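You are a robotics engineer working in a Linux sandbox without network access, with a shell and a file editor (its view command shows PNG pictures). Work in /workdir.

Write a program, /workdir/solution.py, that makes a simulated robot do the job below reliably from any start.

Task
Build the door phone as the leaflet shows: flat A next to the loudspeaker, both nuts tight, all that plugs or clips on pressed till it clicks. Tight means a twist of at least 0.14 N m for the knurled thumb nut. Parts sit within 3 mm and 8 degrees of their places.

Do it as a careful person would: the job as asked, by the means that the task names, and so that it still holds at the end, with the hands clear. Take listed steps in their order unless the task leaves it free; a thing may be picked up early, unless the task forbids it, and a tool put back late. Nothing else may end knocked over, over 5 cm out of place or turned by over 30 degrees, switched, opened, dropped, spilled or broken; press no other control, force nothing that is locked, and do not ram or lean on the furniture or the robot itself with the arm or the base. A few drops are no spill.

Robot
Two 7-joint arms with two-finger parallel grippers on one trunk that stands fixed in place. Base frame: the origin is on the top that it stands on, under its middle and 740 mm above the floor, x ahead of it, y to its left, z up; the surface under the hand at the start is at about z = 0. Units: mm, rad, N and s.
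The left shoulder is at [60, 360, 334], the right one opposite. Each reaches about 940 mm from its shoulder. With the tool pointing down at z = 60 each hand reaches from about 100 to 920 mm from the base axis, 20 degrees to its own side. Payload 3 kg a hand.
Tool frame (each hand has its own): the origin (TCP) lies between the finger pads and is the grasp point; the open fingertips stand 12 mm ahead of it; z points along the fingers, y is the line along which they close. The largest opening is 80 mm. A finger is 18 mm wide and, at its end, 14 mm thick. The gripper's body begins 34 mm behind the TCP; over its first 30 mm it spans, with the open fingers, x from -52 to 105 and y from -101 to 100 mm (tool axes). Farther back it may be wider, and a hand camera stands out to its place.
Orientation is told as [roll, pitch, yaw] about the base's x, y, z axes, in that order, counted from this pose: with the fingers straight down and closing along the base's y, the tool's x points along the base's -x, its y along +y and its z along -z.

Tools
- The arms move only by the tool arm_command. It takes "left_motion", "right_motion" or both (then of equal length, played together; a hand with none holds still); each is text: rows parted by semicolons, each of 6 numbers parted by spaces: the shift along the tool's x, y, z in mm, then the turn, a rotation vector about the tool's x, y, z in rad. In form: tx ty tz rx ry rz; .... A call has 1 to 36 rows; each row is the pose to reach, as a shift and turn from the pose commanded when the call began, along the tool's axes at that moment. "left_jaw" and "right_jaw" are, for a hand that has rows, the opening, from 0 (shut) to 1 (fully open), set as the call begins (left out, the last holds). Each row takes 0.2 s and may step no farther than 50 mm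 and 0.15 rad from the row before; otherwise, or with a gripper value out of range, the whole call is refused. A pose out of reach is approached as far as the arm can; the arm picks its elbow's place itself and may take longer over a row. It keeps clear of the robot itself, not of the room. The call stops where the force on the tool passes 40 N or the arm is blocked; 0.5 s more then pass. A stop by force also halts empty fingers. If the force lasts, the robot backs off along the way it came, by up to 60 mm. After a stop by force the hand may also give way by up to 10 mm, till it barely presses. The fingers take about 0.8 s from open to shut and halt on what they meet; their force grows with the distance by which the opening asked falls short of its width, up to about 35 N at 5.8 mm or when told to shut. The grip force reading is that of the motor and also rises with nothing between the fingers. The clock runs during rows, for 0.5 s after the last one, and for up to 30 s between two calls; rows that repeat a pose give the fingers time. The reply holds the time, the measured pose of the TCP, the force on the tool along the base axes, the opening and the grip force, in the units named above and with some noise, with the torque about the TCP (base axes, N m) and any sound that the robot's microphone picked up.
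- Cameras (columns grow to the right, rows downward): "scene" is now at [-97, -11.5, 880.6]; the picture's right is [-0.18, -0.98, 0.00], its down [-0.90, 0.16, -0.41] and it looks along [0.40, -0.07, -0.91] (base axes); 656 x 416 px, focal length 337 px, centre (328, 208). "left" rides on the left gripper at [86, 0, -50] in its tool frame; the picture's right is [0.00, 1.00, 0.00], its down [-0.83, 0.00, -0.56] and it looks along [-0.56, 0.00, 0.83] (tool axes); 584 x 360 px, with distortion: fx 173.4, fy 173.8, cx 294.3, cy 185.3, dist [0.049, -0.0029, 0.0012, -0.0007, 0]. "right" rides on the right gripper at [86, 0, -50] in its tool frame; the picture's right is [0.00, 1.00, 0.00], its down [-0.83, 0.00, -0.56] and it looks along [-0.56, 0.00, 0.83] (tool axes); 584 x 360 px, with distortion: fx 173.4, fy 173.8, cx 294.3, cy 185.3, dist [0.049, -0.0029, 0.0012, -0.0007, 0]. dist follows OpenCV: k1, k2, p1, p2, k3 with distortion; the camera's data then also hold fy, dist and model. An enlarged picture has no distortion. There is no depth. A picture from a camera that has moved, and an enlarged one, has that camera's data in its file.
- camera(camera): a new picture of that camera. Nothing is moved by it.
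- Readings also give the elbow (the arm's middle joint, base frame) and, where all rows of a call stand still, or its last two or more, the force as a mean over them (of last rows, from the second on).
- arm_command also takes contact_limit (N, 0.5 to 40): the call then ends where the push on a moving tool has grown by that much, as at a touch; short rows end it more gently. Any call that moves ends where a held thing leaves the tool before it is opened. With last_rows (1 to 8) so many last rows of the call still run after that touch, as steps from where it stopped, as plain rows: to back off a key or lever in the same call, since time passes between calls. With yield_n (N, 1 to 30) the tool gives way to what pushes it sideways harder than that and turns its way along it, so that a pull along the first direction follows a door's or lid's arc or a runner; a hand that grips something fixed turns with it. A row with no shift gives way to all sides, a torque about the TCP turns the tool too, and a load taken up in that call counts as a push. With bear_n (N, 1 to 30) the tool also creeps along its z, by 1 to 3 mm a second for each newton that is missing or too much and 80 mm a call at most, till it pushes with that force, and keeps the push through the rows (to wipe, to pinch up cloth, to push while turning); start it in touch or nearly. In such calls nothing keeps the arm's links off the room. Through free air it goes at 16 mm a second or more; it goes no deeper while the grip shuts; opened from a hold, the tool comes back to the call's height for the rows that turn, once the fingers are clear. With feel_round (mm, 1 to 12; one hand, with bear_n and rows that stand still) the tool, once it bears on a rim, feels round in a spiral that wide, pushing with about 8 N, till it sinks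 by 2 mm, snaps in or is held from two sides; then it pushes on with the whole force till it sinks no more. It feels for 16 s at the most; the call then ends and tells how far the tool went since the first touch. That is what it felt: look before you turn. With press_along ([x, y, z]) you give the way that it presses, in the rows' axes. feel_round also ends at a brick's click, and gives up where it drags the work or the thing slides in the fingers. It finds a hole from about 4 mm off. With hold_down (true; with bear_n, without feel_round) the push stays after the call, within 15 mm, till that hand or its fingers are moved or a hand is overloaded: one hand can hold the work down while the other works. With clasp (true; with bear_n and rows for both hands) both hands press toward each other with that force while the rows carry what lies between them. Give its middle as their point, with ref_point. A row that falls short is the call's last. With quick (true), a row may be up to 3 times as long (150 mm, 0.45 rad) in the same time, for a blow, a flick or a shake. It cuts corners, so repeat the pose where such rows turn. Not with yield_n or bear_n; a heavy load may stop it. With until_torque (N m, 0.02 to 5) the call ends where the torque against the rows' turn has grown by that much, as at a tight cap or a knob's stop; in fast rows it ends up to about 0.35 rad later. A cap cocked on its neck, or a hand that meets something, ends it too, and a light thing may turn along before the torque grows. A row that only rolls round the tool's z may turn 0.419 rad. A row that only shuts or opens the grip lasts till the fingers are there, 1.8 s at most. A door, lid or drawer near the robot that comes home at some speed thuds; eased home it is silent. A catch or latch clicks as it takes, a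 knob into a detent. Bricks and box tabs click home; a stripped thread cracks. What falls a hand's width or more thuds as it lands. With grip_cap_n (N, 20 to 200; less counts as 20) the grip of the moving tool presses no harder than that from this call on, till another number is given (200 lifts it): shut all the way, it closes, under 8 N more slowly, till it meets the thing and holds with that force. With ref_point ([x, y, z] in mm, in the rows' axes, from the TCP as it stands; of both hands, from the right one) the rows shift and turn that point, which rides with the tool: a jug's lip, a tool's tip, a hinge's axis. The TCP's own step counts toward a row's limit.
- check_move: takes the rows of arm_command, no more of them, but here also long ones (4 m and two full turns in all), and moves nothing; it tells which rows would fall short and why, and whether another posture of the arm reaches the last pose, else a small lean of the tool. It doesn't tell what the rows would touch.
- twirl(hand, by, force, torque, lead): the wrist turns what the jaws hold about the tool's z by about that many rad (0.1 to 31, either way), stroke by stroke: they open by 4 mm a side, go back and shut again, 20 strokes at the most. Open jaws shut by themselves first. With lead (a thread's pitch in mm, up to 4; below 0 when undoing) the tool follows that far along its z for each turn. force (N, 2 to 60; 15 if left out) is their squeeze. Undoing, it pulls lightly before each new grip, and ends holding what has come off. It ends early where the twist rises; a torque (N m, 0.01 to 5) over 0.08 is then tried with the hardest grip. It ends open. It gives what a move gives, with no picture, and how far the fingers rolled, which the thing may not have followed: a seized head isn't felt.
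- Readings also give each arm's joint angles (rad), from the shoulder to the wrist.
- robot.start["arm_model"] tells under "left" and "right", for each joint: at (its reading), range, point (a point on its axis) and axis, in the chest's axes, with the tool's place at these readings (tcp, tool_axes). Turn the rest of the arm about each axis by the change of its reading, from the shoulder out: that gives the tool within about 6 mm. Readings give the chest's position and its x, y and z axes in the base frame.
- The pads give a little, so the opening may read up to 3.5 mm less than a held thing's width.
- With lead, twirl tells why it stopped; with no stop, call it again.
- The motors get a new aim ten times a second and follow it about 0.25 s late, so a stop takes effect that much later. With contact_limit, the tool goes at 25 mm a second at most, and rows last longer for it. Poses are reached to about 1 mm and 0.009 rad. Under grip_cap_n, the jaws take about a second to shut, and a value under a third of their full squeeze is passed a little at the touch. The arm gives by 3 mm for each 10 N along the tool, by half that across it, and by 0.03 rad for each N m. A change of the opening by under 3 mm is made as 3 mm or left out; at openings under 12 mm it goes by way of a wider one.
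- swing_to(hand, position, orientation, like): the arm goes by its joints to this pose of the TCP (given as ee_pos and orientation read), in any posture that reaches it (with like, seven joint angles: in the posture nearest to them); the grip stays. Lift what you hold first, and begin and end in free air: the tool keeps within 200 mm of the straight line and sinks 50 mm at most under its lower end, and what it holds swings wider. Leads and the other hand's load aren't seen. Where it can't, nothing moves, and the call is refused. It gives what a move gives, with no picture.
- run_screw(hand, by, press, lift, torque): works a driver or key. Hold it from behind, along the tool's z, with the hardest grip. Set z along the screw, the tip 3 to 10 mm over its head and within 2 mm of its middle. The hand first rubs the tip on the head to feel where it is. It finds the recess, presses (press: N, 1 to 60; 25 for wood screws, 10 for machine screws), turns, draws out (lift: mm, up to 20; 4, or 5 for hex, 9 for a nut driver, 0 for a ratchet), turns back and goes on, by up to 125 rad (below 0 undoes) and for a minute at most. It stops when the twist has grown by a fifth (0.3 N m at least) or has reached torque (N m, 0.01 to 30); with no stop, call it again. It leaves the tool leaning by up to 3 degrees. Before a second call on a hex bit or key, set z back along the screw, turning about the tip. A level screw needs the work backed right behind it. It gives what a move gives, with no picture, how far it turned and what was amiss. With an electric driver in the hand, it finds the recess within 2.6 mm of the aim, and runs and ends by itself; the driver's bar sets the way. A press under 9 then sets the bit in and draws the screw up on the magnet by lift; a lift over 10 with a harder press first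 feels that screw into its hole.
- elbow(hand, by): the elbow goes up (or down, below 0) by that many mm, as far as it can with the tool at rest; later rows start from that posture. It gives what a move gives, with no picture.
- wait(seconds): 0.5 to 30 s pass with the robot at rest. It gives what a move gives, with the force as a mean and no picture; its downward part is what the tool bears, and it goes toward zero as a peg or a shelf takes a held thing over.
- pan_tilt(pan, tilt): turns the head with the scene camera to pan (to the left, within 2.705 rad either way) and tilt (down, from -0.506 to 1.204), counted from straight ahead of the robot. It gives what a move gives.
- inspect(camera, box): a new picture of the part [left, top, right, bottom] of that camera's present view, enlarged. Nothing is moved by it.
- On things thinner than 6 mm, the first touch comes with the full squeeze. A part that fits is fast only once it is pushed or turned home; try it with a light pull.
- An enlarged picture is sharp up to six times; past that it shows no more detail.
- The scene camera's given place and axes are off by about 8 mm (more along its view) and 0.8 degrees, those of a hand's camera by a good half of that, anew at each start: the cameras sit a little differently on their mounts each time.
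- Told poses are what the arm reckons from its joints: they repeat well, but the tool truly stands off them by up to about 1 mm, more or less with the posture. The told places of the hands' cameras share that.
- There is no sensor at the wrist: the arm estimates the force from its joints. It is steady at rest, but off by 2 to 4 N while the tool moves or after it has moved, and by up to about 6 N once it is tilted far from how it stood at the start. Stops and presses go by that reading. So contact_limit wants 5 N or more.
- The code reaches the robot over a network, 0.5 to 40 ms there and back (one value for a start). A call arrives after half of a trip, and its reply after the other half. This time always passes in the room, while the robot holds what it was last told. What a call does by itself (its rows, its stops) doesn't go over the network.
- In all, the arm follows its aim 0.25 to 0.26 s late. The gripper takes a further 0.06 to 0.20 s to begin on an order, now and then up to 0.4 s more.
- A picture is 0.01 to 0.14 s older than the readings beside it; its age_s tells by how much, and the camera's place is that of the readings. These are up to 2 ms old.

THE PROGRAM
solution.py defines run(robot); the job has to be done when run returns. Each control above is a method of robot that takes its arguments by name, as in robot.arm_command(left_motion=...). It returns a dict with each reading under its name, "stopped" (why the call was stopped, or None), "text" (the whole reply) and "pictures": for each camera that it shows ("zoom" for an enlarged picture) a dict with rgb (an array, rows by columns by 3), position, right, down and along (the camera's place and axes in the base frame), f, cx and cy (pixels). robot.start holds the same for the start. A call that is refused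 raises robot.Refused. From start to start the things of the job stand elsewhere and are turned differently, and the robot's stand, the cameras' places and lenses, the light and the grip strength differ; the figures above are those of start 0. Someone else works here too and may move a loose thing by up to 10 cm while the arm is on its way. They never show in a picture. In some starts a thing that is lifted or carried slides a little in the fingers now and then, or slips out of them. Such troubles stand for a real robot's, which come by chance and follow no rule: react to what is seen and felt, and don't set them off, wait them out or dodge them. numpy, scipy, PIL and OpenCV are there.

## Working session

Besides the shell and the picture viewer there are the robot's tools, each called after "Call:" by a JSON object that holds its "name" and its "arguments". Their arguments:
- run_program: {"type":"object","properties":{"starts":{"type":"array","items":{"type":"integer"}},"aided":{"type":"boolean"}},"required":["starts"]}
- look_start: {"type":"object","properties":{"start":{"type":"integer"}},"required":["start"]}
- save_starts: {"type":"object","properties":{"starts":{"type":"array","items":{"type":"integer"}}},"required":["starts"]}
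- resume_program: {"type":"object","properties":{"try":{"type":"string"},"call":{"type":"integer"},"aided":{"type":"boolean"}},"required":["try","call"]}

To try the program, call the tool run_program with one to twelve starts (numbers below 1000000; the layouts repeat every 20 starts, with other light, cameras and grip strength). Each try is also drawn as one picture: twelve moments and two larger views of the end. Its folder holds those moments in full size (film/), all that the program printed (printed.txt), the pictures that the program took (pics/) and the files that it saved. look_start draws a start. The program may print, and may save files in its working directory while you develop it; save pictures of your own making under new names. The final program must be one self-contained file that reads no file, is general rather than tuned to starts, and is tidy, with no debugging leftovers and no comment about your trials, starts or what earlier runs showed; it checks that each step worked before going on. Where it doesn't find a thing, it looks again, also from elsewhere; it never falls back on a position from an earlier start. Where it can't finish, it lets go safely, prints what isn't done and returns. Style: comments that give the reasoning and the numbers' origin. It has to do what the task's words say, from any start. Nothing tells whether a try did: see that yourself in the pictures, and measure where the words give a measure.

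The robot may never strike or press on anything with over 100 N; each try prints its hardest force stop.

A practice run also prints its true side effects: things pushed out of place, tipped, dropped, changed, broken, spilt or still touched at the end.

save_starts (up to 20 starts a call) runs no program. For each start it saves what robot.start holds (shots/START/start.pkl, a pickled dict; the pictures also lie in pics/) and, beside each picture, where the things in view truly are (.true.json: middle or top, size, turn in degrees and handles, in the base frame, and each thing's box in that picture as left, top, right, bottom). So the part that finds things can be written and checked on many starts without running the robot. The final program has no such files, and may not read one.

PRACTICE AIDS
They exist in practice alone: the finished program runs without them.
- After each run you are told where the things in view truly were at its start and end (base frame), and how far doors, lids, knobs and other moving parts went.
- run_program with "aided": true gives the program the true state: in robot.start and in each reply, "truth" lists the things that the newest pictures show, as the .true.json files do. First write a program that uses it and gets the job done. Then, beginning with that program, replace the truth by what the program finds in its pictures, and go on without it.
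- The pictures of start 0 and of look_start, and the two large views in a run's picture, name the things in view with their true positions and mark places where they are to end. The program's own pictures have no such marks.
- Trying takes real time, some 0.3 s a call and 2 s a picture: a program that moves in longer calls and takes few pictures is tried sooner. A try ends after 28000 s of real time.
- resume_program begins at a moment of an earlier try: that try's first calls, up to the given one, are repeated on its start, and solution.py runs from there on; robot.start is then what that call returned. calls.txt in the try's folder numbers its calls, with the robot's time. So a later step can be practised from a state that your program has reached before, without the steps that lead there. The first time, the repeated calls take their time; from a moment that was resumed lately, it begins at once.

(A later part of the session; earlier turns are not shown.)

```bash
cd /workdir; cat src/d_parts.py src/g_setup.py src/j_look.py
```

```text
# ---------------------------------------------------------------------------
# The parts: their bulk, where they can be gripped, and where they belong
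# ---------------------------------------------------------------------------


def block(size, low, high, at=(0, 0)):
    """A box, or with one size a cylinder, as (frame, size, is round)."""
    return pose([*at, (low + high) / 2]), (size[0], size[-1], high - low), len(size) == 1


def placed_blocks(frame, blocks):
    return [(frame @ own, size, is_round) for own, size, is_round in blocks]


@dataclass(eq=False)
class Kind:
    """One kind of part.

    grips: (block, axis) for each pair of faces that the jaws can take.
    rests: the part's directions that point up when it lies still on a level top, the usual one first.
    seats: where its foot ends up, in the chassis' frame.
    entry: how far it goes in from the first possible touch.
    catch: from how far above its seat a light push no longer takes it down.
    symmetry: how often it looks the same in a full turn; 0 if it is round.
    """

    name: str
    shape: Shape
    blocks: list
    grips: list
    rests: list
    seats: list
    entry: float
    catch: float = 0.0
    symmetry: int = 1
    clicks: bool = False
    paint: str = "dark"


def round_kind(name, faces, diameter, height, seats, entry, rests=(EZ, -EZ), shank=0, **more):
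    whole = block((diameter,), 0, height)
    return Kind(name, Shape(faces, 0.7), [whole], [(block((diameter,), shank, height), 1), (whole, 2)],
                rests, seats, entry, symmetry=0, **more)


def plate_kind(letter, colour, x):
    body, whole = block((14, 26), 7, 25), block((14, 26), 0, 25)
    return Kind(f"name plate {letter}", Shape(plate_faces(colour), 0.7), [whole],
                [(body, 1), (body, 0), (block((11, 23), 0, 25), 2)], (EZ, EX, EY, -EZ), [(x, PLATE_Y, 11)], 7,
                symmetry=2, paint=colour)


CAMERA_BODY, LENS, FOB_BODY = block((30, 30), 5, 17), block((14,), 17, 29), block((28, 40), 5, 19)
HOOD_WALLS = [block((3, 65), 0, 52, (-31, 0))] + [
    block((length, 3), 0, height, (length / 2 - 32.5, y)) for y in (-31, 31) for length, height in ((45, 52), (65, 42))]

CAMERA = Kind("camera module", Shape(camera_faces(), 0.7), [block((30, 30), 0, 17), LENS],
              [(CAMERA_BODY, 1), (CAMERA_BODY, 0), (LENS, 1)], (EZ,), [(CAMERA_X, 0, 11)], 5, 3, clicks=True)
SPEAKER = round_kind("loudspeaker", speaker_faces(), 36, 15, [(SPEAKER_X, 0, 10)], 5)
FOB = Kind("fob reader", Shape(fob_faces(), 0.7), [block((28, 40), 0, 19)],
           [(FOB_BODY, 1), (FOB_BODY, 0), (block((18, 26), 0, 19), 2)], (EZ, -EZ, EX, -EX), [(FOB_X, 0, 11)], 5,
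           2, clicks=True, paint="blue")
PLATES = [plate_kind(*plate) for plate in zip("ABC", ("red", "yellow", "teal"), FLATS_X)]
# The push beside the fob reader goes in first, while the fingers still have room on its other side.
PUSH = round_kind("bell push", push_faces(), 13, 26, [(x, PUSH_Y, 11) for x in FLATS_X[::-1]], 7, rests=(EX, -EZ),
                  shank=7, catch=1.5, clicks=True, paint="steel")
# The cover is taken at its middle, as the pads can't keep it level from elsewhere.
COVER = Kind("cover", Shape(cover_faces()), [block((276, 58), 0, 30)], [(block((14, 58), 0, 30), 1)], (EZ,),
             [(0, 0, 4)], 20, paint="steel")
NUT = round_kind("thumb nut", nut_faces(), 20, 15, [(x, 0, 34) for x in (-STUD_X, STUD_X)], 8, (EZ, EX), catch=5)
BEZEL = round_kind("lens bezel", bezel_faces(), 26, 12, [(CAMERA_X, 0, 34)], 6, catch=3, clicks=True)
# The hood is taken over its centre of mass; pressed nearer its closed end, it tips instead of clicking.
HOOD = Kind("rain hood", Shape(hood_faces()), HOOD_WALLS,
            [(block((22, 65), 0, 52, (-11, 0)), 1), (block((3, 20), 0, 52, (-31, 0)), 0)], (EZ, EX, EY, -EY),
            [(-109, 0, 4)], 30, 25, clicks=True)

# In the order of the leaflet's steps.
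KINDS = [CAMERA, SPEAKER, FOB, *PLATES, PUSH, COVER, NUT, BEZEL, HOOD]
STEPS = [(kind, seat) for kind in KINDS for seat in kind.seats]

FIXTURE = Shape(base_faces() + socket_faces() + nest_faces(), 2)
LEAFLET = Shape(leaflet_faces(), 2)
# Board, nests and chassis in the chassis' frame; then the heap of cloth and the post beyond the board's TOP end.
BENCH = ([block(BOARD_SIZE, -BOARD_TOP, 0, BOARD_MIDDLE), block(CRADLE, 0, 5), block((270, 52), 0, 10),
          block((27, 27), 0, 16, (CAMERA_X, 0)), block((43.4,), 0, 15, (SPEAKER_X, 0)),
          block((25, 33), 0, 16, (FOB_X, 0))]
         + [block(outer, 0, NEST_HEIGHT, at) for outer, _, at in NESTS]
         + [block((16, 46), 0, 18, (x, 0)) for x in FLATS_X]
         + [block((size,), 0, top, (x, 0)) for x in (-STUD_X, STUD_X) for size, top in ((9, 31), (5, 42))]
         + [block((230,), -BOARD_TOP, 70, (-489, 121)), block((170,), 0, 135, (-489, 121)),
            block((140,), 0, 900, (-710, 210))])
TABLE = block((4000, 4000), -100, 0)
LEAFLET_BLOCKS = placed_blocks(LEAFLET_SHEET, [block(LEAFLET_SIZE, -150, 0, (0, 155))])


@functools.lru_cache(maxsize=2)
def assembly(seated):
    """The chassis with these parts built in.

    The base's edges don't count, as it is dark on dark. Nor do those of the small parts, which have
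    play, except when the cover is next: then they hide the sockets, and the cover has to pass over them.
    """
    faces, backing = socket_faces(), base_faces()
    cover_is_next = STEPS[len(seated):][:1] == [(COVER, COVER.seats[0])]
    for kind, seat in seated:
        counted = faces if kind is COVER or cover_is_next else backing
        counted.extend((corners + seat, colour) for corners, colour in kind.shape.faces)
    return Shape(faces, backing=backing)


@dataclass(eq=False)
class Part:
    """A part and where it was last seen; hold is the tool's pose in its frame while a hand has it."""

    kind: Kind
    frame: np.ndarray
    score: float = 0.0
    hand: str = None
    hold: np.ndarray = None
    width: float = 0.0

    @property
    def middle(self):
        return place(self.frame, self.kind.shape.middle)


class Scene:
    """Where everything is believed to be."""

    def __init__(self):
        self.chassis = self.leaflet = None
        self.loose = []  # parts that lie about
        self.seated = ()  # (kind, seat) of the parts that are built in
        self.lost_at = None  # where a part was last before it went missing
        self.failed = []  # (hand, tool pose) of the picks that came to nothing

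    def lose(self, part):
        self.loose = [other for other in self.loose if other is not part]
        self.lost_at = part.middle

    def seat_frame(self, seat):
        return self.chassis @ pose(seat)

    def items(self, without=None):
        """(kind, frame) of all parts that aren't in a hand."""
        return ([(kind, self.seat_frame(seat)) for kind, seat in self.seated]
                + [(part.kind, part.frame) for part in self.loose if part is not without])

    def blocks(self, without=None):
        blocks = [TABLE]
        if self.chassis is not None:
            blocks += placed_blocks(self.chassis, BENCH)
        if self.leaflet is not None:
            blocks += placed_blocks(self.leaflet, LEAFLET_BLOCKS)
        for kind, frame in self.items(without):
            blocks += placed_blocks(frame, kind.blocks)
        return blocks

    def level(self, points, margin=0.0):
        """Height of the table, or of the board for places within that margin of it."""
        local = place(inverse(self.chassis), points)[..., :2] - BOARD_MIDDLE
        return BOARD_TOP * (np.abs(local) < np.divide(BOARD_SIZE, 2) + margin).all(-1)

    def over_phone(self, point):
        return (np.abs(place(inverse(self.chassis), point)[:2]) < (142, 30)).all()

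    def ground(self, point):
        """The place under a point where a thing would lie; on the phone that is the sockets or the cover."""
        phone = 34 if any(kind is COVER for kind, _ in self.seated) else 15
        return np.r_[point[:2], self.level(point) + phone * self.over_phone(point)]


# ---------------------------------------------------------------------------
# Finding the chassis and calibrating the hands' cameras on it
# ---------------------------------------------------------------------------


def yawed(frame, angle):
    return pose(frame[:3, 3], turn(EZ * angle) @ frame[:3, :3])


def levelled(chassis):
    return pose([*chassis[:2, 3], BOARD_TOP], frame_along(EZ, chassis[:3, 1] * [1, 1, 0]))


def track(shape, frame, view, reach, height=0.5):
    """Find a level thing again within so many mm to the side and in height."""
    cell = max(0.65, reach / 45)
    lifts = np.arange(-(height // 2.5), height // 2.5 + 1) * 2.5
    turns = np.arange(-(reach // (4 * cell)), reach // (4 * cell) + 1) * 0.011 * cell
    frames = [shifted(yawed(frame, angle), lift * EZ) for angle in turns for lift in lifts]
    slack = leeway(frame, np.eye(3), [3, 3, height], [0.003 * height, 0.003 * height, 0.02])
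    starts = [frame] + [start for _, start in best_placings(shape, view, frames, grid_shifts(reach, 1.25 * cell), 3, cell)]
    return max((fit_edges(shape, start, [view], slack) for start in starts), key=lambda fit: fit.found)


def spot(shape, view, guess, reach):
    """The best (score, frame) for a big level thing within reach (x, y) of a guess and turned by up to 17 degrees."""
    found = []
    for x, y in itertools.product(*(np.arange(-extent, extent + 1, 70) for extent in reach)):
        frames = [shifted(yawed(guess, angle), [x, y, 0]) for angle in np.arange(-0.3, 0.31, 0.03)]
        found += best_placings(shape, view, frames, grid_shifts(36, 2), 1, cell=1.0)
    return max(found, key=lambda item: item[0])


def find_bench(rig):
    """The chassis and the leaflet behind it as the scene camera sees them, good to about 15 mm."""
    scene, ahead = rig.scene, pose([340, 0, BOARD_TOP], turn(-EZ * np.pi / 2))
    for pan in (None, 0.0, 0.4, -0.4):
        if pan is not None:
            rig.call("pan_tilt", pan=pan, tilt=1.1)
            rig.lenses["scene"] = rig.call("camera", camera="scene")["pictures"]["scene"]
        score, chassis = spot(FIXTURE, rig.view("scene", ahead[:3, 3] + 40 * EX, 300), ahead, (140, 210))
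        if score > 0.4:
            scene.chassis, behind = chassis, chassis @ pose([0, BOARD_MIDDLE[1] + BOARD_SIZE[1] / 2, -BOARD_TOP])
            view = rig.view("scene", place(behind, [0, 50, 90]), 230)
            score, scene.leaflet = spot(LEAFLET, view, behind, (0, 140))
            if score > 0.3:
                return
    raise Trouble("the chassis or the leaflet isn't in sight")


def aimed(rig, hand, point, distance, axes, angle):
    """The tool's pose that puts the point so far from its camera, at that angle to the fingers."""
    sight = np.array([-np.sin(angle), 0, np.cos(angle)])
    return pose(point - axes @ (rig.camera_mount(hand)[:3, 3] + distance * sight), axes)


def solve_mounts(rig, sightings):
    """Camera mounts and the chassis' place that best explain all sightings."""
    first = levelled(rig.scene.chassis)

    def unpacked(x):
        mounts = {hand: nudged(rig.told_mounts[hand], step) @ inverse(rig.told_mounts[hand])
                  for hand, step in zip(HANDS, (x[:6], x[6:12]))}
        return mounts, nudged(first, x[12:])

    # A mount is off by about 4 mm and 0.5 degrees; the chassis lies level on the board.
    spread = np.r_[np.tile([4, 4, 4, 0.008, 0.008, 0.008], 2), 30, 30, 0.3, 0.001, 0.001, 0.1]

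    def misfit(x):
        corrections, chassis = unpacked(x)
        return np.concatenate([x / spread] + [weight @ step_between(seen, inverse(tool @ corrections[hand]) @ chassis)
                                              for hand, tool, seen, weight in sightings])

    solution = least_squares(misfit, np.zeros(18), x_scale=spread, loss="soft_l1", f_scale=2)
    rig.corrections, rig.scene.chassis = unpacked(solution.x)


def calibrate(rig, hand, sightings):
    """Look at both ends of the chassis, from far and near and from three sides."""
    scene, good = rig.scene, 0
    room = Blocks(scene.blocks())
    # (distance, angle of sight, turn of the hand, end of the chassis)
    looks = ((300, 0.45, 0, 0), (190, 0.6, 1, 1), (190, 0.6, 0, -1), (280, 0.45, -1, 1), (190, 0.6, -1, -1))
    for distance, angle, side, end in looks:
        options = []
        for along, lean, extra in itertools.product((70, 30, -20), (0, 0.25), (0, 0.35, -0.35)):
            point = place(scene.chassis, [along * end, 0, 16])
            yaw = side * HANDS[hand] * np.pi / 2 + extra
            tool = aimed(rig, hand, point, distance, turn(EZ * yaw) @ turn(EY * lean) @ DOWN, angle)
            cost = rig.posture(hand, tool, room)[0] + (70 - along) / 50 + lean + abs(extra)
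            options.append((cost, point, tool))
        cost, point, tool = min(options, key=lambda option: option[0])
        if cost == np.inf:
            continue
        try:
            rig.travel(hand, tool)
        except Trouble:
            continue
        view = rig.view(hand, point, 0.3 * distance)
        fit = track(assembly(scene.seated), scene.chassis, view, *((24, 5) if good else (60, 8)))
        if fit.found > 0.55:
            # The arm itself stands off its told pose by about 0.4 mm and 0.002 rad.
            doubt = np.linalg.inv(fit.information + 1e-3 * np.eye(6)) + np.diag([0.4] * 3 + [0.002] * 3) ** 2
            tool = rig.tool(hand)
            sightings.append((hand, tool, inverse(tool @ rig.corrections[hand]) @ fit.frame,
                              np.linalg.cholesky(np.linalg.inv(doubt)).T))
            solve_mounts(rig, sightings)
            good += 1
    if good < 3:
        raise Trouble(f"the {hand} camera couldn't be calibrated on the chassis")


def balance(view, chassis):
    """Each camera has its own exposure and cast: bring the board to its usual green, and return the gains for that."""
    shifts = grid_shifts(BOARD_SIZE[0] / 2, 10)
    pixels = view.project(place(chassis, shifts[np.abs(shifts[:, 1]) < BOARD_SIZE[1] / 2] + [*BOARD_MIDDLE, 0]))
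    gains = np.float32(BOARD_GREEN) / np.median(view.sample(pixels[None, view.inside(pixels)])[0], 0)
    view.rgb = np.float32(view.rgb * gains)
    return gains


def survey_view(rig, hand, offset=(0, 0)):
    """One picture from above of this hand's half of the board, the table round it and the whole chassis."""
    middle = place(rig.scene.chassis, [-190 * HANDS[hand], 40, -BOARD_TOP]) + [*offset, 0]
    axes = turn(EY * 0.35) @ DOWN
    rig.travel(hand, pose(middle + [0, 45 * HANDS[hand], 400] - axes @ rig.camera_mount(hand)[:3, 3], axes))
    tiles = [rig.view(hand, middle + [dx, dy, 0], 122) for dx in (-115, 105) for dy in (-235, 0, 235)]
    view = mosaic(tiles, middle, (235, 390))
    rig.gains[hand] = rig.gains[hand] * balance(view, rig.scene.chassis)
    return view


def measure_leaflet(rig, hand):
    """Parts may lie close to the leaflet, so its place is taken again, from where this hand made its survey."""
    view = rig.view(hand, place(rig.scene.leaflet, [0, 70, 130]), 260)
    fit = track(LEAFLET, rig.scene.leaflet, view, 30)
    if fit.found > 0.5:
        rig.scene.leaflet = fit.frame


# ---------------------------------------------------------------------------
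# Close looks: at a part that lies, at a part in the hand, and at the chassis
# ---------------------------------------------------------------------------

PRINT_GRAIN = 0.2  # mm a pixel in the picture of a plate's lettering


@functools.lru_cache(maxsize=None)
def inked_word():
    """The word FLAT where it stands on a plate's top of 22 x 6 mm."""
    ink = np.zeros((round(6 / PRINT_GRAIN), round(22 / PRINT_GRAIN)), np.uint8)
    for stroke in np.round(16 * ((LETTERING.reshape(-1, 2, 2) + [11, 3]) / PRINT_GRAIN - 0.5)).astype(np.int32):
        cv2.polylines(ink, [stroke], False, 255, 2, cv2.LINE_AA, 4)
    return cv2.GaussianBlur(np.float32(ink), (0, 0), 1.3)


def legibility(frame, view):
    """How well a plate's top reads as FLAT in that frame, and with the plate turned end for end."""
    top = place(frame, [0, 0, 25])
    if view.scale(top) * frame[:3, 2] @ unit(view.eye - top) < 1.2:
        return np.zeros(2)
    along, up = np.meshgrid(*(np.arange(PRINT_GRAIN / 2 - half, half, PRINT_GRAIN) for half in (11.6, 4)))
    patch = view.sample(view.project(place(frame, np.stack([-up, along, 25 + 0 * up], -1))))
    # The print is light on the dark plates and dark on the yellow one.
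    level = patch.mean(-1)
    ink = np.abs(level - np.median(level))
    return np.array([cv2.matchTemplate(ink, np.ascontiguousarray(inked_word()[::way, ::way]),
                                       cv2.TM_CCOEFF_NORMED).max() for way in (1, -1)])


def righted(kind, frame, view):
    """The frame, turned end for end if the part is a name plate whose lettering says so."""
    if kind not in PLATES:
        return frame
    straight, turned = legibility(frame, view)
    return frame @ pose(axes=about(2, np.pi)) if turned > max(straight + 0.08, 0.4) else frame


def refitted(scene, part, views):
    """The part fitted anew from where it was last seen."""
    views[0].explain(views[0].screens)
    return settled(scene, part.kind, sharpened(part.kind.shape, views[0], part.frame), views)


def fitted_in_phone(scene, kind, frame, view):
    """A part that stands in the phone, fitted by those of its edges that the phone doesn't hide."""
    screens, view.screens = view.screens, view.screens + [(assembly(scene.seated), scene.chassis)] * (kind is not COVER)
    fit = fit_edges(kind.shape, frame, [view], leeway(frame, np.eye(3), [1.5] * 3, [0.05] * 3))
    view.screens = screens
    return Part(kind, righted(kind, fit.frame, view), fit.found - 0.1)


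def look_at(rig, hand, part, afresh):
    """Bring a lying part's frame up to date; tells whether it is still about there.

    Afresh, all its attitudes are tried again, and its neighbours are measured too.
    """
    scene, kind = rig.scene, part.kind
    view = rig.view(hand, part.middle, min(kind.shape.radius + (30 if afresh else 15), 130))
    others = [other for other in scene.loose if other is not part]
    options = [refitted(scene, part, [view])]
    if afresh or options[0].score < part.score - 0.15:
        options += search(scene, [view], [kind], part.middle, (0, 0), others)
    if scene.over_phone(part.middle):
        options.append(fitted_in_phone(scene, kind, part.frame, view))
    best = max(options, key=lambda option: option.score)
    if best.score < 0.42:
        return False
    part.frame, part.score = spun_toward(kind, righted(kind, best.frame, view), part.frame[:3, 0]), best.score
    for other in others:
        if afresh and showing([view], other.middle, 5):
            again = refitted(scene, other, [view])
            other.frame = again.frame if again.score > 0.55 else other.frame
    return True


def measure_hold(rig, view):
    """Fit the held part to a picture of its own hand's camera. It may have slid or turned between the pads."""
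    part = rig.held
    shape, tool = part.kind.shape, rig.tool(part.hand)
    expected = tool @ inverse(part.hold)
    middle = place(expected, shape.middle)
    sight = unit(np.cross(tool[:3, 1], np.cross(middle - view.eye, tool[:3, 1])))
    frames = [shifted(turned_about(expected, tool[:3, 3], angle * tool[:3, 1]), depth * sight)
              for angle in np.arange(-6, 7) * min(0.08, 3 / shape.radius) for depth in range(-12, 13, 3)]
    shifts = np.outer(np.arange(-12, 12.1, 0.5), np.cross(sight, tool[:3, 1]))
    view.explain(view.screens)
    starts = [expected] + [frame for _, frame in best_placings(shape, view, frames, shifts, 3, 0.4)]
    # The pads centre the part and square it; only in their own plane is it free.
    fits = [fit_edges(shape, start, [view], leeway(start, tool[:3, :3], [2, 0.5, 2], [0.015, 0.1, 0.015]))
            for start in starts]
    unturned = leeway(expected, tool[:3, :3], [1, 0.5, 1], [0.01, 0.002, 0.01])
    fits += [fit_edges(shape, expected, [view], unturned, reaches) for reaches in ((2.5, 1.2, 0.7), (0.9, 0.7))]

    def merit(fit):
        """Mostly it hasn't moved, and a small turn or a shift along the sight shows only faintly."""
        step = step_between(expected, fit.frame)
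        return fit.found - min(0.015 * np.linalg.norm(step[:3]), 0.05) - min(3 * np.linalg.norm(step[3:]), 0.04)

    fit = max(fits, key=merit)
    if fit.found < 0.4:
        raise Trouble(f"the {part.kind.name} doesn't sit in the fingers as it should")
    part.frame, part.score = righted(part.kind, fit.frame, view), fit.found
    part.hold = inverse(part.frame) @ tool
    view.screens.append((shape, part.frame))


def look_in_hand(rig):
    part = rig.held
    middle = place(rig.tool(part.hand) @ inverse(part.hold), part.kind.shape.middle)
    measure_hold(rig, rig.view(part.hand, middle, part.kind.shape.radius + 12))


def measure_chassis(rig, view):
    """Bring the chassis' frame up to date: its board lies loose, and each posture of an arm errs differently."""
    scene = rig.scene
    view.explain(view.screens)
    # The wider the search, the more millimetres of edge it takes to rule out a chance match.
    for reach, least in ((4, 50), (25, 120), (110, 200)):
        fit = track(assembly(scene.seated), levelled(scene.chassis), view, reach, 1.5)
        if fit.found > 0.5 and fit.length > least:
            scene.chassis = fit.frame
            return
    raise Trouble("the chassis isn't where it was")


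def watch(rig, point, distance):
    """Bring a camera over a place; returns the hand, which is the one that gets there most easily."""
    room, options = Blocks(rig.scene.blocks()), []
    for hand, yaw, angle, (tip, roll) in itertools.product(
            HANDS, np.arange(-2, 3) * np.pi / 4, (0.3, 0.6), ((0, 0), (0.4, 0), (0.4, 0.4), (0.4, -0.4))):
        tool = aimed(rig, hand, point, distance, turn(EY * tip) @ turn(EX * roll) @ turn(EZ * yaw) @ DOWN, angle)
        sight = point - place(tool, rig.camera_mount(hand)[:3, 3])
        far = np.linalg.norm(rig.tool(hand)[:3, 3] - tool[:3, 3]) / 500
        options.append((2 * angle_between(sight, -EZ) + 0.2 * abs(yaw) + far + 9 * (tool[2, 3] < 90), hand, tool))
    cost, best = cheapest(np.array([option[0] for option in options]),
                          lambda k: (rig.posture(*options[k][1:], room)[0], options[k][1:]))
    if cost == np.inf:
        raise Trouble(f"neither camera gets a view of {point.round()}")
    rig.travel(*best)
    return best[0]
```

```bash
cd /workdir; cat src/k_handle.py src/l_job.py
```

```text
# ---------------------------------------------------------------------------
# Handling: taking, handing over, setting down and seating a part
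# ---------------------------------------------------------------------------

LIGHT_PUSH, FIRM_PUSH = 12.0, 33.0  # N; push fits take up to 25 N, and the arm stops by itself at 40 N
NUT_SIZE, NUT_PITCH, NUT_RUN = 20.0, 1.0, 4.5  # mm; the thread takes this far above the cover
NUT_TWIST = 0.2  # N m; the 0.14 asked for, and what the wrist's estimate may be off by


@contextlib.contextmanager
def noting_failure(scene, hand, target):
    """Keeps in mind a pose at which something went wrong, so that the next plan differs."""
    try:
        yield
    except Trouble:
        scene.failed.append((hand, target))
        raise


def close_on(rig, part, pick):
    """From the standoff, feel the way to the part and grip it."""
    hand, target = pick.hand, part.frame @ pick.spin @ pick.tool
    rig.move(hand, backed_off(target, STANDOFF - 5))
    free = rig.force(hand)
    if rig.feel(hand, target):
        rig.ease_off(hand, free, target[:3, 2], 0.6)
    if not differs(rig.tool(hand), target, 3, 0.05):
        rig.grip(hand, 0)
        # The pads give by a good millimetre.
        if abs(rig.opening(hand) + 1.2 - pick.width) < 2.5:
            found = inverse(part.frame @ pick.spin) @ rig.tool(hand)
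            part.hand, part.width, part.hold = hand, pick.width, pose(found[:3, 3], pick.hold[:3, :3])
            rig.held = part
            return
        rig.grip(hand, pick.opening)
    rig.slide(hand, backed_off(rig.tool(hand), STANDOFF))
    raise Trouble(f"the {hand} hand didn't get hold of the {part.kind.name}")


def take(rig, planner, only_to_move=False):
    """Pick a part up. It is looked at from above and again just before the grip, as it may be moved at any time."""
    scene, part, looked = rig.scene, planner.part, False
    for _ in range(5):
        pick, planned, close = planner.pick(only_to_move), part.frame, False
        if pick:
            hand, target = pick.hand, planned @ pick.spin @ pick.tool
            close = looked and not differs(rig.tool(hand), backed_off(target, HOVER), 80, 0.4)
            with noting_failure(scene, hand, target):
                if close:
                    rig.move(hand, backed_off(target, STANDOFF), opening=pick.opening)
                else:
                    rig.travel(hand, backed_off(target, HOVER))
        elif looked:
            raise Cramped(f"there is no way to take the {part.kind.name} where it lies")
        else:
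            hand = watch(rig, part.middle, 190)
        if not look_at(rig, hand, part, afresh=not close):
            scene.lose(part)
            raise Trouble(f"the {part.kind.name} isn't where it was")
        looked = True
        if close and not differs(planned, part.frame, 2.5, 0.12):
            with noting_failure(scene, hand, target):
                close_on(rig, part, pick)
            scene.loose.remove(part)
            # Straight up out of a nest first.
            rig.slide(hand, shifted(rig.tool(hand), (NEST_HEIGHT + 4) * EZ), 6)
            rig.slide(hand, backed_off(rig.tool(hand), STANDOFF))
            look_in_hand(rig)
            return
    raise Trouble(f"the {part.kind.name} looks different each time")


def make_room(rig, planner):
    """For a part that the fingers can't get at: take a neighbour away, else shove the part itself."""
    scene, part = rig.scene, planner.part
    own = Blocks(placed_blocks(part.frame, part.kind.blocks))
    for other in sorted(scene.loose, key=lambda other: np.linalg.norm(other.middle - part.middle)):
        # An opened finger takes up about 25 mm.
        if other is not part and own.gap(placed_balls(other.frame, outline(other.kind))) < 25:
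            with contextlib.suppress(Cramped):
                return take(rig, Planner(rig, other, other.kind.seats[0]), only_to_move=True)
    cost, move = planner.shoving()
    if cost == np.inf:
        scene.lose(part)
        raise Trouble(f"the {part.kind.name} can't be shoved either")
    hand, tool, shift = move
    with noting_failure(scene, hand, tool):
        rig.travel(hand, backed_off(tool, STANDOFF))
    rig.grip(hand, 0)
    if rig.feel(hand, tool) or rig.feel(hand, shifted(tool, shift), LIGHT_PUSH):
        scene.failed.append((hand, tool))
    part.frame = shifted(part.frame, (rig.tool(hand) - tool)[:3, 3] * [1, 1, 0])
    scene.lose(part)
    rig.slide(hand, backed_off(shifted(rig.tool(hand), -2 * unit(shift)), STANDOFF), 12)


def let_go(rig):
    part, rig.held = rig.held, None
    part.frame = rig.tool(part.hand) @ inverse(part.hold)
    rig.scene.loose.append(part)
    rig.grip(part.hand, part.width + LET_GO)
    rig.slide(part.hand, backed_off(rig.tool(part.hand), STANDOFF), 12)


def set_down(rig, frame):
    part = rig.held
    target = frame @ part.hold
    rig.travel(part.hand, shifted(target, 35 * EZ))
    free = rig.force(part.hand)
    if rig.feel(part.hand, shifted(target, -1.5 * EZ)):
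        rig.ease_off(part.hand, free, -EZ)
    let_go(rig)


def hand_over(rig, planner, giving):
    part, giver = rig.held, rig.held.hand
    rig.travel(giver, giving)
    look_in_hand(rig)
    cost, pick = planner.taking(giver, part.hold, part.width, rig.tool(giver))
    if cost == np.inf:
        return
    taker, shape = pick.hand, part.kind.shape
    rig.travel(taker, backed_off(part.frame @ pick.tool, HOVER), other=rig.joints(giver))
    look_in_hand(rig)
    rig.move(taker, backed_off(part.frame @ pick.tool, STANDOFF), opening=pick.opening)
    # The two arms disagree by up to 2 mm, so the taker goes by its own camera.
    view = rig.view(taker, part.middle, shape.radius + 14)
    view.explain(view.screens)
    starts = [part.frame, best_placings(shape, view, [part.frame], grid_shifts(4, 0.5, view.frame[:3, :3]), 1, 0.4)[0][1]]
    fit = max((fit_edges(shape, start, [view], leeway(start, np.eye(3), [1.0] * 3, [0.03] * 3)) for start in starts),
              key=lambda fit: fit.found)
    part.frame = fit.frame if fit.found > 0.4 else part.frame
    opening = part.width + 2 * LET_GO
    try:
        close_on(rig, part, pick)
    except Trouble:
        rig.slide(taker, backed_off(rig.tool(taker), STANDOFF))
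        raise
    rig.grip(giver, opening)
    rig.move(giver, backed_off(rig.tool(giver), HOVER), 15)
    look_in_hand(rig)


def line_up(rig, planner, seated):
    """Bring the held part over its seat. Returns the tool's pose with the part at home, or None if its hold is no good."""
    scene, part = rig.scene, rig.held
    hand, kind = part.hand, part.kind
    spin = inverse(scene.seat_frame(planner.seat)) @ seated

    def over(height):
        return shifted(scene.seat_frame(planner.seat) @ spin @ part.hold, height * EZ)

    # The cover would hide the whole chassis from the camera, so it waits beside it.
    aside = 100 * scene.chassis[:3, 1] * (kind is COVER)
    high = shifted(over(kind.entry + 30), aside)
    if differs(rig.tool(hand), high, 60, 0.3):
        rig.travel(hand, high)
    else:
        rig.move(hand, high)
    look_in_hand(rig)
    if planner.seating(hand, part.hold, part.width, seated)[0] == np.inf:
        return None
    view = rig.view(hand, place(scene.chassis, [*planner.seat[:2], planner.seat[2] + 10]), 40 + kind.shape.radius / 2)
    view.screens.append((kind.shape, part.frame))
    measure_chassis(rig, view)
    rig.move(hand, over(kind.entry + 30))
    if rig.feel(hand, over(kind.entry + 8)):
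        raise Trouble(f"something is in the way of the {kind.name}")
    # Part and socket in one picture: what the camera and the arm are off by cancels out.
    view = rig.view(hand, place(rig.tool(hand) @ inverse(part.hold), [0, 0, 3]), kind.shape.radius + 22)
    measure_hold(rig, view)
    if kind is not COVER:
        measure_chassis(rig, view)
    return over(0)


def insert(rig, home):
    """Lower the held part into its seat with a light push; tells whether it went in."""
    hand, kind = rig.held.hand, rig.held.kind
    free = rig.force(hand)

    def is_in():
        # Heights in the hand are good to about 1 mm.
        return rig.tool(hand)[2, 3] - home[2, 3] < kind.catch + 1.4

    # The joints stick by up to 0.7 mm; each stage makes up for what the last one missed.
    for height in (kind.entry + 4, kind.entry + 1, -1.5):
        if rig.feel(hand, shifted(home, height * EZ)):
            break
    if not is_in():
        rig.press(hand, free, LIGHT_PUSH, home)
    if not is_in():
        rig.ease_off(hand, free, -EZ)
        rig.rows(hand, np.zeros((4, 6)), bear_n=LIGHT_PUSH, feel_round=2.5, press_along=(-rig.tool(hand)[2, :3]).tolist())
    went_in = is_in()
    if went_in and kind is not NUT:
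        rig.press(hand, free, FIRM_PUSH if kind.clicks else LIGHT_PUSH, home)
    rig.ease_off(hand, free, -EZ)
    return went_in


def press_home(rig, kind, seat):
    """Press on a part with the fingertips, if it slid in the grip before it clicked."""
    scene = rig.scene
    # The hood has no lid, so the fingers stand on its side walls. Else they stand in line with the phone, clear of the plates.
    x, opening, yaw = (-7, 48, 0) if kind is HOOD else (0, 0, np.pi / 2)
    top = scene.seat_frame(seat) @ pose([x, 0, kind.shape.corners[:, 2].max() + FINGERTIP], DOWN)
    room = Blocks(scene.blocks())
    hand, home = min(itertools.product(HANDS, (yawed(top, yaw), yawed(top, yaw - np.pi))),
                     key=lambda option: rig.posture(*option, room)[0])
    rig.travel(hand, shifted(home, 30 * EZ))
    rig.grip(hand, opening)
    free = rig.force(hand)
    rig.feel(hand, shifted(home, -EZ))
    rig.press(hand, free, FIRM_PUSH, home)
    rig.ease_off(hand, free, -EZ)
    rig.slide(hand, shifted(home, STANDOFF * EZ))
    return hand


def tighten(rig, hand, seat):
    """Run down a nut that stands on its stud, and tighten it; tells whether it came up firm after its full run."""
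    # The fingertips stay 2 mm above the lens, which stands 6 mm above the cover: they hold the nut's top 7 mm.
    lowest = place(rig.scene.seat_frame(seat), [0, 0, 8 + FINGERTIP])
    rig.grip(hand, NUT_SIZE + 2 * LET_GO)
    height, rolled, firm = NUT_RUN, 0, 0
    # The twist is only an estimate, so it has to rise twice running.
    for _ in range(7):
        rig.move(hand, pose(lowest + height * EZ, rig.tool(hand)[:3, :3]), 6)
        angle = 3 if firm else 20
        # The hand follows the nut down as far as it may; a stroke's worth beyond that the arm gives.
        lead = float(np.clip(height / (angle / (2 * np.pi)), 0.1, NUT_PITCH))
        reply = rig.call("twirl", hand=hand, by=angle, force=30, torque=NUT_TWIST, lead=lead)
        rolled, firm = rolled + reply["fingers rolled"], (firm + 1) * ("the twist" in reply["text"])
        height = max(height - lead * reply["fingers rolled"] / (2 * np.pi), 0)
        if firm == 2 or rig.opening(hand) < NUT_SIZE - 4:
            break
    # Last, a turn with the hardest grip: the pads slip on the knurl at about 0.22 N m, which spares the thread.
    rig.move(hand, pose(lowest, rig.tool(hand)[:3, :3]), 6, opening=NUT_SIZE + 2 * LET_GO)
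    rig.grip(hand, 0)
    rig.rows(hand, [[0, 0, 0, 0, 0, angle] for angle in (0.1, 0.2, 0.3, 0.4, 0.5, 0.5)])
    rig.grip(hand, NUT_SIZE + 2 * LET_GO)
    rig.slide(hand, backed_off(rig.tool(hand), STANDOFF), 12)
    return firm == 2 and rolled > 2 * np.pi * NUT_RUN / NUT_PITCH


def unscrew(rig, hand, part, seat):
    """Take a nut off its stud again. It is never just pulled, as that would lift the whole phone."""
    rig.feel(hand, pose(place(rig.scene.seat_frame(seat), [0, 0, 10 + FINGERTIP]), rig.tool(hand)[:3, :3]))
    for _ in range(4):
        rig.call("twirl", hand=hand, by=-20, force=35, lead=-NUT_PITCH)
        # It ends open, unless it holds what has come off.
        if rig.opening(hand) < NUT_SIZE + 2:
            break
    if abs(rig.opening(hand) - NUT_SIZE) < 3:
        rig.scene.loose.remove(part)
        rig.held, part.hand, part.hold = part, hand, pose([0, 0, 7 + FINGERTIP], DOWN)
    else:
        rig.scene.lose(part)
    rig.slide(hand, backed_off(rig.tool(hand), STANDOFF), 6)
    if rig.held:
        look_in_hand(rig)


def sits_right(rig, hand, part, seat):
    """Look whether the part that the hand has just left is in its seat; its frame is brought up to date."""
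    scene, kind, before = rig.scene, part.kind, rig.scene.seated
    view = rig.view(hand, place(scene.seat_frame(seat), kind.shape.middle), min(kind.shape.radius + 28, 110))
    scene.seated += ((kind, seat),)
    with contextlib.suppress(Trouble):
        measure_chassis(rig, view)
    scene.seated = before
    home = spun_toward(kind, scene.seat_frame(seat), view.eye - part.middle)
    seen = fitted_in_phone(scene, kind, home, view)
    part.frame, part.score = seen.frame, seen.score
    return seen.score > 0.3 and not differs(home, seen.frame, 2.2, 0.09)


def seat_part(rig, planner, seated):
    """Put the held part in its seat, make it fast and check it. It stays in the hand if it has to be taken otherwise."""
    scene, part, seat = rig.scene, rig.held, planner.seat
    hand, kind = part.hand, part.kind
    home = line_up(rig, planner, seated)
    if home is None:
        return
    clicks = rig.clicks
    if not insert(rig, home):
        rig.slide(hand, shifted(home, (kind.entry + 20) * EZ), 12)
        look_in_hand(rig)
        raise Trouble(f"the {kind.name} didn't go in")
    if kind is NUT:
        rig.held, part.frame = None, scene.seat_frame(seat)
        scene.loose.append(part)
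        fast = tighten(rig, hand, seat)
    else:
        let_go(rig)
        for _ in range(2):
            if kind.clicks and rig.clicks <= clicks:
                hand = press_home(rig, kind, seat)
        fast = rig.clicks > clicks
    # What has clicked or come up firm can only be in its place, whatever a picture seems to show.
    if not sits_right(rig, hand, part, seat) and not fast:
        if kind is NUT:
            unscrew(rig, hand, part, seat)
        raise Trouble(f"the {kind.name} doesn't sit right")
    if kind.clicks and not fast:
        raise Trouble(f"the {kind.name} didn't click")
    scene.loose.remove(part)
    scene.seated += ((kind, seat),)


# ---------------------------------------------------------------------------
# The job
# ---------------------------------------------------------------------------

ATTEMPTS = 12  # for each step
MISHAPS = Trouble, ValueError, IndexError, cv2.error  # a picture with nothing to fit may end in one of the last three


def missing_kinds(rig):
    """One entry for each part whose whereabouts aren't known."""
    kinds = [kind for kind, _ in STEPS[len(rig.scene.seated):]]
    for part in rig.scene.loose + [rig.held] * bool(rig.held):
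        kinds.remove(part.kind)
    return kinds


def survey(rig, views, anywhere=False):
    scene = rig.scene
    scene.loose += search(scene, views, missing_kinds(rig), place(scene.chassis, [0, 23, 0]), (200, 540), scene.loose,
                          anywhere)


def get_ready(rig):
    """Find the bench, calibrate both hands' cameras and find the parts."""
    for more_tries in (True, True, False):
        try:
            clear_hands(rig)
            find_bench(rig)
            sightings, views = [], []
            for hand in HANDS:
                calibrate(rig, hand, sightings)
                views.append(survey_view(rig, hand))
                measure_leaflet(rig, hand)
            return survey(rig, views)
        except MISHAPS as trouble:
            if not more_tries:
                raise
            print(f"Looking again: {trouble}.")


def hunt(rig, kind):
    """Look for a part: where it was lost, then all over the bench, each time from somewhere else."""
    scene = rig.scene
    if scene.lost_at is not None:
        spot, scene.lost_at = scene.ground(scene.lost_at), None
        view = rig.view(watch(rig, spot, 300), spot, 140)
        scene.loose += search(scene, [view], missing_kinds(rig), spot, (130, 130), scene.loose)
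    for offset, anywhere in (((0, 0), False), ((-70, 60), True), ((60, -60), True)):
        if any(part.kind is kind for part in scene.loose):
            return
        survey(rig, [survey_view(rig, hand, offset) for hand in HANDS], anywhere)
    if not any(part.kind is kind for part in scene.loose):
        raise Trouble(f"the {kind.name} can't be found")


def carry_on(rig, planner, only_to_move=False):
    """Do the next thing with the held part: seat it, else hand it over, else put it where it is easier to take."""
    part = rig.held
    hold = part.hand, part.hold, part.width
    if not only_to_move:
        cost, seated = planner.seating(*hold)
        if cost < np.inf:
            return seat_part(rig, planner, seated)
        cost, giving = planner.handing(*hold)
        if cost < np.inf:
            return hand_over(rig, planner, giving)
    cost, frame = planner.setting_down(*hold)
    if cost == np.inf:
        raise Trouble(f"there is no place to put the {part.kind.name}")
    set_down(rig, frame)


def build_in(rig, kind, seat):
    """One step of the leaflet, tried again from whatever state a mishap has left."""
    scene, troubles, moves = rig.scene, 0, 0
    for _ in range(4 * ATTEMPTS):
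        try:
            if rig.held:
                # A hold that leads nowhere is given up, and the part is taken anew.
                moves += 1
                carry_on(rig, Planner(rig, rig.held, seat), only_to_move=moves > 4 or rig.held.kind is not kind)
            elif any(part.kind is kind for part in scene.loose):
                # The part that was handled last is the last in the list.
                moves, part = 0, [part for part in scene.loose if part.kind is kind][-1]
                planner = Planner(rig, part, seat)
                try:
                    take(rig, planner)
                except Cramped:
                    make_room(rig, planner)
            else:
                hunt(rig, kind)
        except MISHAPS as trouble:
            print(f"{kind.name}: {trouble}")
            troubles += 1
        if (kind, seat) in scene.seated:
            return
        if troubles == ATTEMPTS:
            break
    raise Trouble(f"gave up on the {kind.name}")


def clear_hands(rig):
    if rig.held:
        carry_on(rig, Planner(rig, rig.held, rig.held.kind.seats[0]), only_to_move=True)
    for hand in sorted(HANDS, key=lambda hand: rig.tool(hand)[2, 3]):
        rig.park(hand)


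def run(robot):
    rig = Rig(robot, Scene())
    try:
        get_ready(rig)
        for kind, seat in STEPS:
            build_in(rig, kind, seat)
    except MISHAPS as trouble:
        print(f"Stopped: {trouble}.")
    try:
        clear_hands(rig)
    except MISHAPS as trouble:
        print(f"The hands aren't clear: {trouble}.")
    left = [kind.name for kind, _ in STEPS[len(rig.scene.seated):]]
    print("Not built in: " + ", ".join(left) + "." if left else "The door phone is built.")
```

```bash
cd /workdir; cat src/f_rig.py; cat dev/t_b.py dev/bn.py dev/both.sh; ls dev/bench
```

```text
# ---------------------------------------------------------------------------
# Moving the robot and taking its pictures
# ---------------------------------------------------------------------------

SWING_HEIGHT = 150.0  # a swing may sink by 50 mm, and the tallest part is 61 mm high
HOVER, STANDOFF = 95.0, 45.0  # from where a hand takes its first and its last look before it grips
STIFFNESS = 3.3  # N for each mm that the arm gives along the tool
FAST, SLOW = 45.0, 3.0  # mm a row; a touch at the slow pace stays far under 100 N
TOUCH = 7.0  # N; the force reading wanders by up to 4 N while the arm moves
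PARKED = {hand: pose([360, 400 * side, 600], DOWN) for hand, side in HANDS.items()}


class Trouble(Exception):
    """A step didn't go as planned."""


class Refused(Trouble):
    """The robot turned a call down, and nothing moved."""


class Cramped(Trouble):
    """The fingers have no room beside a part."""


def told_frame(picture):
    axes = np.c_[picture["right"], picture["down"], picture["along"]]
    return pose(picture["position"], Rotation.from_matrix(axes).as_matrix())


def backed_off(tool, distance):
    return shifted(tool, -distance * tool[:3, 2])


def raised(tool, height):
    """The tool drawn back along its fingers to at least that height."""
    return backed_off(tool, max(height - tool[2, 3], 0) / max(-tool[2, 2], 0.6))


class Rig:
    """The robot, with what it last read and what its hands hold."""

    def __init__(self, robot, scene):
        self.robot, self.scene, self.reading = robot, scene, robot.start
        self.held = None
        self.clicks = 0
        self.lenses = {name: robot.start["pictures"][name] for name in ("scene", *HANDS)}
        self.told_mounts = {hand: inverse(self.tool(hand)) @ told_frame(self.lenses[hand]) for hand in HANDS}
        self.corrections = {hand: np.eye(4) for hand in HANDS}  # of the cameras' mounts, in the tool's frame
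        self.gains = {hand: np.ones(3, np.float32) for hand in HANDS}  # of the cameras' red, green and blue

    def call(self, name, **arguments):
        try:
            reply = getattr(self.robot, name)(**arguments)
        except self.robot.Refused as refusal:
            raise Refused(f"the robot refused: {refusal}") from None
        if "left_ee_pos" in reply:
            self.reading = reply
        # A catch snaps as it takes and pops as it lets go.
        heard = "".join(line for line in reply["text"].splitlines() if line.startswith("heard"))
        self.clicks += heard.count("snap") - heard.count("pop")
        return reply

    def tool(self, hand):
        axes = Rotation.from_euler("xyz", self.reading[hand + "_orientation"]).as_matrix() @ DOWN
        return pose(self.reading[hand + "_ee_pos"], axes)

    def joints(self, hand):
        return np.array(self.reading[hand + "_joint angles"])

    def opening(self, hand):
        return self.reading[hand + "_gripper_width"]

    def force(self, hand):
        return np.array(self.reading[hand + "_wrist_force"])

    def check_hold(self):
        part = self.held
        if part and self.opening(part.hand) < part.width - min(3, part.width / 2):
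            self.held, part.frame = None, self.tool(part.hand) @ inverse(part.hold)
            self.scene.lose(part)
            raise Trouble(f"the {part.kind.name} slipped out of the fingers")

    def rows(self, hand, steps, opening=None, **options):
        if opening is not None:
            options[hand + "_jaw"] = float(np.clip(opening / FULL_OPENING, 0, 1))
        options[hand + "_motion"] = ";".join(" ".join(f"{x:.4f}" for x in step) for step in steps)
        reply = self.call("arm_command", **options)
        self.check_hold()
        return reply

    def grip(self, hand, opening):
        """Set the jaws and wait for them."""
        self.rows(hand, np.zeros((3, 6)), opening)

    def slide(self, hand, target, pace=FAST, **options):
        """Go straight toward a pose; tells whether a force stopped the hand on its way."""
        for _ in range(4):
            way = step_between(self.tool(hand), target)
            count = int(max(np.linalg.norm(way[:3]) / pace, np.linalg.norm(way[3:]) / 0.14)) + 1
            reply = self.rows(hand, [way * (k + 1) / count for k in range(min(count, 36))], **options)
            if reply["stopped"] or count <= 36:
                break
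        return bool(reply["stopped"])

    def move(self, hand, target, pace=FAST, **options):
        """Go straight to a pose through free air."""
        for allowed in (0.8, 4):
            if self.slide(hand, target, pace, **options):
                break
            if not differs(self.tool(hand), target, allowed, allowed / 80):
                return
        raise Trouble(f"the {hand} hand didn't get to {target[:3, 3].round()}")

    def feel(self, hand, target, limit=TOUCH):
        """Go slowly toward a pose; tells whether the hand touched something."""
        return self.slide(hand, target, SLOW, contact_limit=limit)

    def creep(self, hand, shift):
        step = np.r_[shift @ self.tool(hand)[:3, :3], 0, 0, 0]
        return self.rows(hand, [step / 2, step, step, step])

    def press(self, hand, free, force, home):
        """Push down in steps till that force is reached or something clicks; free is the force read before the touch."""
        clicks = self.clicks
        for _ in range(8):
            missing = force - (self.force(hand) - free)[2]
            # Once the hand is well below where it should end, the part is sliding between the pads.
            if missing < 2 or self.clicks > clicks or self.tool(hand)[2, 3] < home[2, 3] - 2:
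                return
            if self.creep(hand, -EZ * min(missing / (STIFFNESS + 0.5), 2.5))["stopped"]:
                return

    def ease_off(self, hand, free, direction, clearance=0.0):
        """Take back a push: after a touch the arm's aim lies deeper than the hand, by as much as the arm gives."""
        push = -(self.force(hand) - free) @ direction
        if push > 3 or clearance:
            self.creep(hand, -direction * (max(push, 0) / STIFFNESS + clearance))

    def posture(self, hand, tool, room, near=None, other=None):
        """(cost, joints) for a pose, with the other arm parked unless its joints are given."""
        other_arm = parked_balls(OTHER[hand]) if other is None else obstacle(OTHER[hand], other)
        return best_posture(hand, tool, room, other_arm, near)

    def load_balls(self, hand):
        """The fingers and what they hold, in the tool's frame."""
        balls = beads([0, -55, 0], [0, 55, 0], 5, 14)
        if self.held and self.held.hand == hand:
            balls = np.vstack([balls, as_balls(place(inverse(self.held.hold), self.held.kind.shape.points[::20]))])
        return balls

    def swing(self, hand, joints):
        """Go to a posture by the joints; tells whether the controller agreed to it."""
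        tool = arm_balls(hand, joints)[3][0]
        angles = Rotation.from_matrix(tool[:3, :3] @ DOWN).as_euler("xyz")
        try:
            reply = self.call("swing_to", hand=hand, position=tool[:3, 3].tolist(), orientation=angles.tolist(),
                              like=joints.tolist())
        except Refused:
            return False
        self.check_hold()
        if reply["stopped"]:
            raise Trouble(f"the {hand} arm was stopped in a swing")
        return True

    def go_by_joints(self, hand, joints):
        """Swings keep a wider margin from the robot than rows do, so rows take over where a swing is refused."""
        start = self.joints(hand)
        for hop in np.linspace(start, joints, int(np.abs(joints - start).max() / 0.6) + 2)[1:]:
            if self.swing(hand, joints):
                return
            if not self.swing(hand, hop):
                self.move(hand, arm_balls(hand, hop)[3][0])

    def travel(self, hand, target, other=None):
        """Up, over by a swing of the joints, and down to a pose in free air."""
        if other is None:
            self.park(OTHER[hand])
        self.swing_over(hand, target, other)

    def swing_over(self, hand, target, other):
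        # Parts that weren't seen yet may stand anywhere on the table.
        room, above = Blocks(self.scene.blocks() + [block((4000, 4000), 0, 40)]), raised(target, SWING_HEIGHT)
        if self.tool(hand)[2, 3] < SWING_HEIGHT - 5:
            self.slide(hand, raised(self.tool(hand), SWING_HEIGHT))
        load, other_arm = self.load_balls(hand), obstacle(OTHER[hand], self.joints(OTHER[hand]))
        ends = [self.posture(hand, above, room, near, other)[1] for near in (None, self.joints(hand))]

        def is_clear(start, end):
            balls, tools, own = body_gaps(hand, np.linspace(start, end, 14))
            balls = np.concatenate([balls, placed_balls(tools, load)], 1)
            gaps = np.min([room.gap(balls), own + 25, ball_gap(balls, other_arm) + 10], 0)
            return gaps.min() > min(30, gaps[0] - 3, gaps[-1] - 3)

        routes = (route_between(hand, self.joints(hand), end, is_clear, depth)
                  for depth in range(3) for end in ends if end is not None)
        route = next(filter(None, routes), None)
        if route is None:
            raise Trouble(f"the {hand} arm finds no way to {target[:3, 3].round()}")
        for joints in route:
            self.go_by_joints(hand, joints)
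        if differs(self.tool(hand), target, 8, 0.04):
            self.move(hand, target)

    def park(self, hand):
        if np.linalg.norm(self.tool(hand)[:3, 3] - PARKED[hand][:3, 3]) > 10:
            self.swing_over(hand, PARKED[hand], self.joints(OTHER[hand]))

    def camera_mount(self, hand):
        return self.corrections[hand] @ self.told_mounts[hand]

    def view(self, camera, point, half):
        """An enlarged picture that reaches so many mm above and below that point."""
        lens = self.lenses[camera]
        whole = View(lens, self.tool(camera) @ self.camera_mount(camera) if camera in HANDS else told_frame(lens))
        # Enlarging past six times shows no more.
        zoom = np.clip(whole.size[1] / (2 * half * whole.scale(point)), 1, 6)
        size = whole.size / zoom
        corner = np.clip(whole.project(point) - size / 2, 0, whole.size - size)
        box = np.round(np.r_[corner, corner + size]).astype(int).tolist()
        picture = self.call("inspect", camera=camera, box=box)["pictures"]["zoom"]
        if camera not in HANDS:
            return View(picture, told_frame(picture))
        tool = self.tool(camera)
        view = View(picture, tool @ self.corrections[camera] @ inverse(tool) @ told_frame(picture))
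        view.rgb *= self.gains[camera]
        view.screens = [(finger_shape(self.opening(hand)), self.tool(hand)) for hand in HANDS
                        if np.linalg.norm(self.tool(hand)[:3, 3] - tool[:3, 3]) < 150]
        return view


@functools.lru_cache(maxsize=None)
def parked_balls(hand):
    joints = best_posture(hand, PARKED[hand], Blocks([TABLE]), TRUNK[:1])[1]
    return obstacle(hand, joints)
# t_b.py NAMES|even|odd : run the finder, print what is amiss, keep all hypotheses
import bn,resource
from bn import *
import lib
names=NAMES[0::2] if sys.argv[1]=='even' else NAMES[1::2] if sys.argv[1]=='odd' else sys.argv[1:]
_s=lib.sightings_of; H=[]
def so(*a):
    r=_s(*a); H.extend(r); return r
lib.sightings_of=so
for name in names:
    sc,V,T=bench(name); t0=time.time(); H.clear()
    F=lib.search(sc,V,[k for k in KINDS for _ in k.seats],place(sc.chassis,[0,23,0]),(200,540)); o=[]
    for k in KINDS:
        for p in F:
            if p.kind is k:
                d,t=err(T,k,p.middle); tilt=np.degrees(np.arccos(np.clip(p.frame[2,2],-1,1)))
                if d>4 or abs(tilt-t['tilt'])>8 or p.score<.52: o.append('%s %.2f'%(k.name.split()[-1][:4],p.score)+('(d%.0f)'%d if d>4 else '')+('(t%d/%d)'%(tilt,t['tilt']) if abs(tilt-t['tilt'])>8 else ''))
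        if sum(p.kind is k for p in F)<len(k.seats): o.append('MISSING-'+k.name.split()[-1])
    false=sorted([(round(float(p.score),2),p.kind.name.split()[-1][:4]) for p in H if err(T,p.kind,p.middle)[0]>15],reverse=True)[:2]
    print(name,'%.0fs'%(time.time()-t0),' '.join(o),'| false',*['%s %.2f'%(n,s) for s,n in false],flush=True)
    pickle.dump([(KINDS.index(p.kind),p.frame,p.score,any(p is q for q in F)) for p in H],open(f'/workdir/dev/bench/{name}.hyp','wb'))
print('MB',resource.getrusage(0).ru_maxrss//1024)
from sv import *
def truth_name(k): return {'name plate A':'red','name plate B':'yellow','name plate C':'teal'}.get(k.name,k.name)
def bench(name):
    if name.startswith('o'):
        B=pickle.load(open(f'/workdir/dev/set{name[1:]}.pkl','rb')); V=[View(*v) for v in B['views']]
    else:
        B=pickle.load(open(f'/workdir/dev/bench/{name}.pkl','rb')); V=[mosaic_of(s) for s in B['S']]
    sc=Scene(); sc.chassis,sc.leaflet=B['chassis'],B['leaflet']
    for v in V: balance(v,sc.chassis)
    return sc,V,B['truth']
def err(T,kind,middle):
    t=min([t for t in T if truth_name(kind) in t['name']],key=lambda t:np.linalg.norm(middle-t['centre'])); return np.linalg.norm(middle-t['centre']),t
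NAMES=sorted(f.split('/')[-1][:-4] for f in glob.glob('/workdir/dev/bench/*.pkl'))+['o3','o10','o12','o13','o16','o17','o21','o23','o28','o32','o37']
cd /workdir/dev; export OPENBLAS_NUM_THREADS=1
python3 ${1:-t_b.py} even > /tmp/even.txt 2>&1 & python3 ${1:-t_b.py} odd > /tmp/odd.txt 2>&1; wait; cat /tmp/even.txt /tmp/odd.txt
0.hyp
0.pkl
1.hyp
1.pkl
2.hyp
2.pkl
43.hyp
43.pkl
44.hyp
44.pkl
46.hyp
46.pkl
49.hyp
49.pkl
5.hyp
5.pkl
50.hyp
50.pkl
51.hyp
51.pkl
52.hyp
52.pkl
53.hyp
53.pkl
54.hyp
54.pkl
55.hyp
55.pkl
56.hyp
56.pkl
57.hyp
57.pkl
58.hyp
58.pkl
59.hyp
59.pkl
66.hyp
66.pkl
69.hyp
69.pkl
7.hyp
7.pkl
8.hyp
8.pkl
o10.hyp
o12.hyp
o13.hyp
o16.hyp
o17.hyp
o21.hyp
o23.hyp
o28.hyp
o3.hyp
o32.hyp
o37.hyp
```

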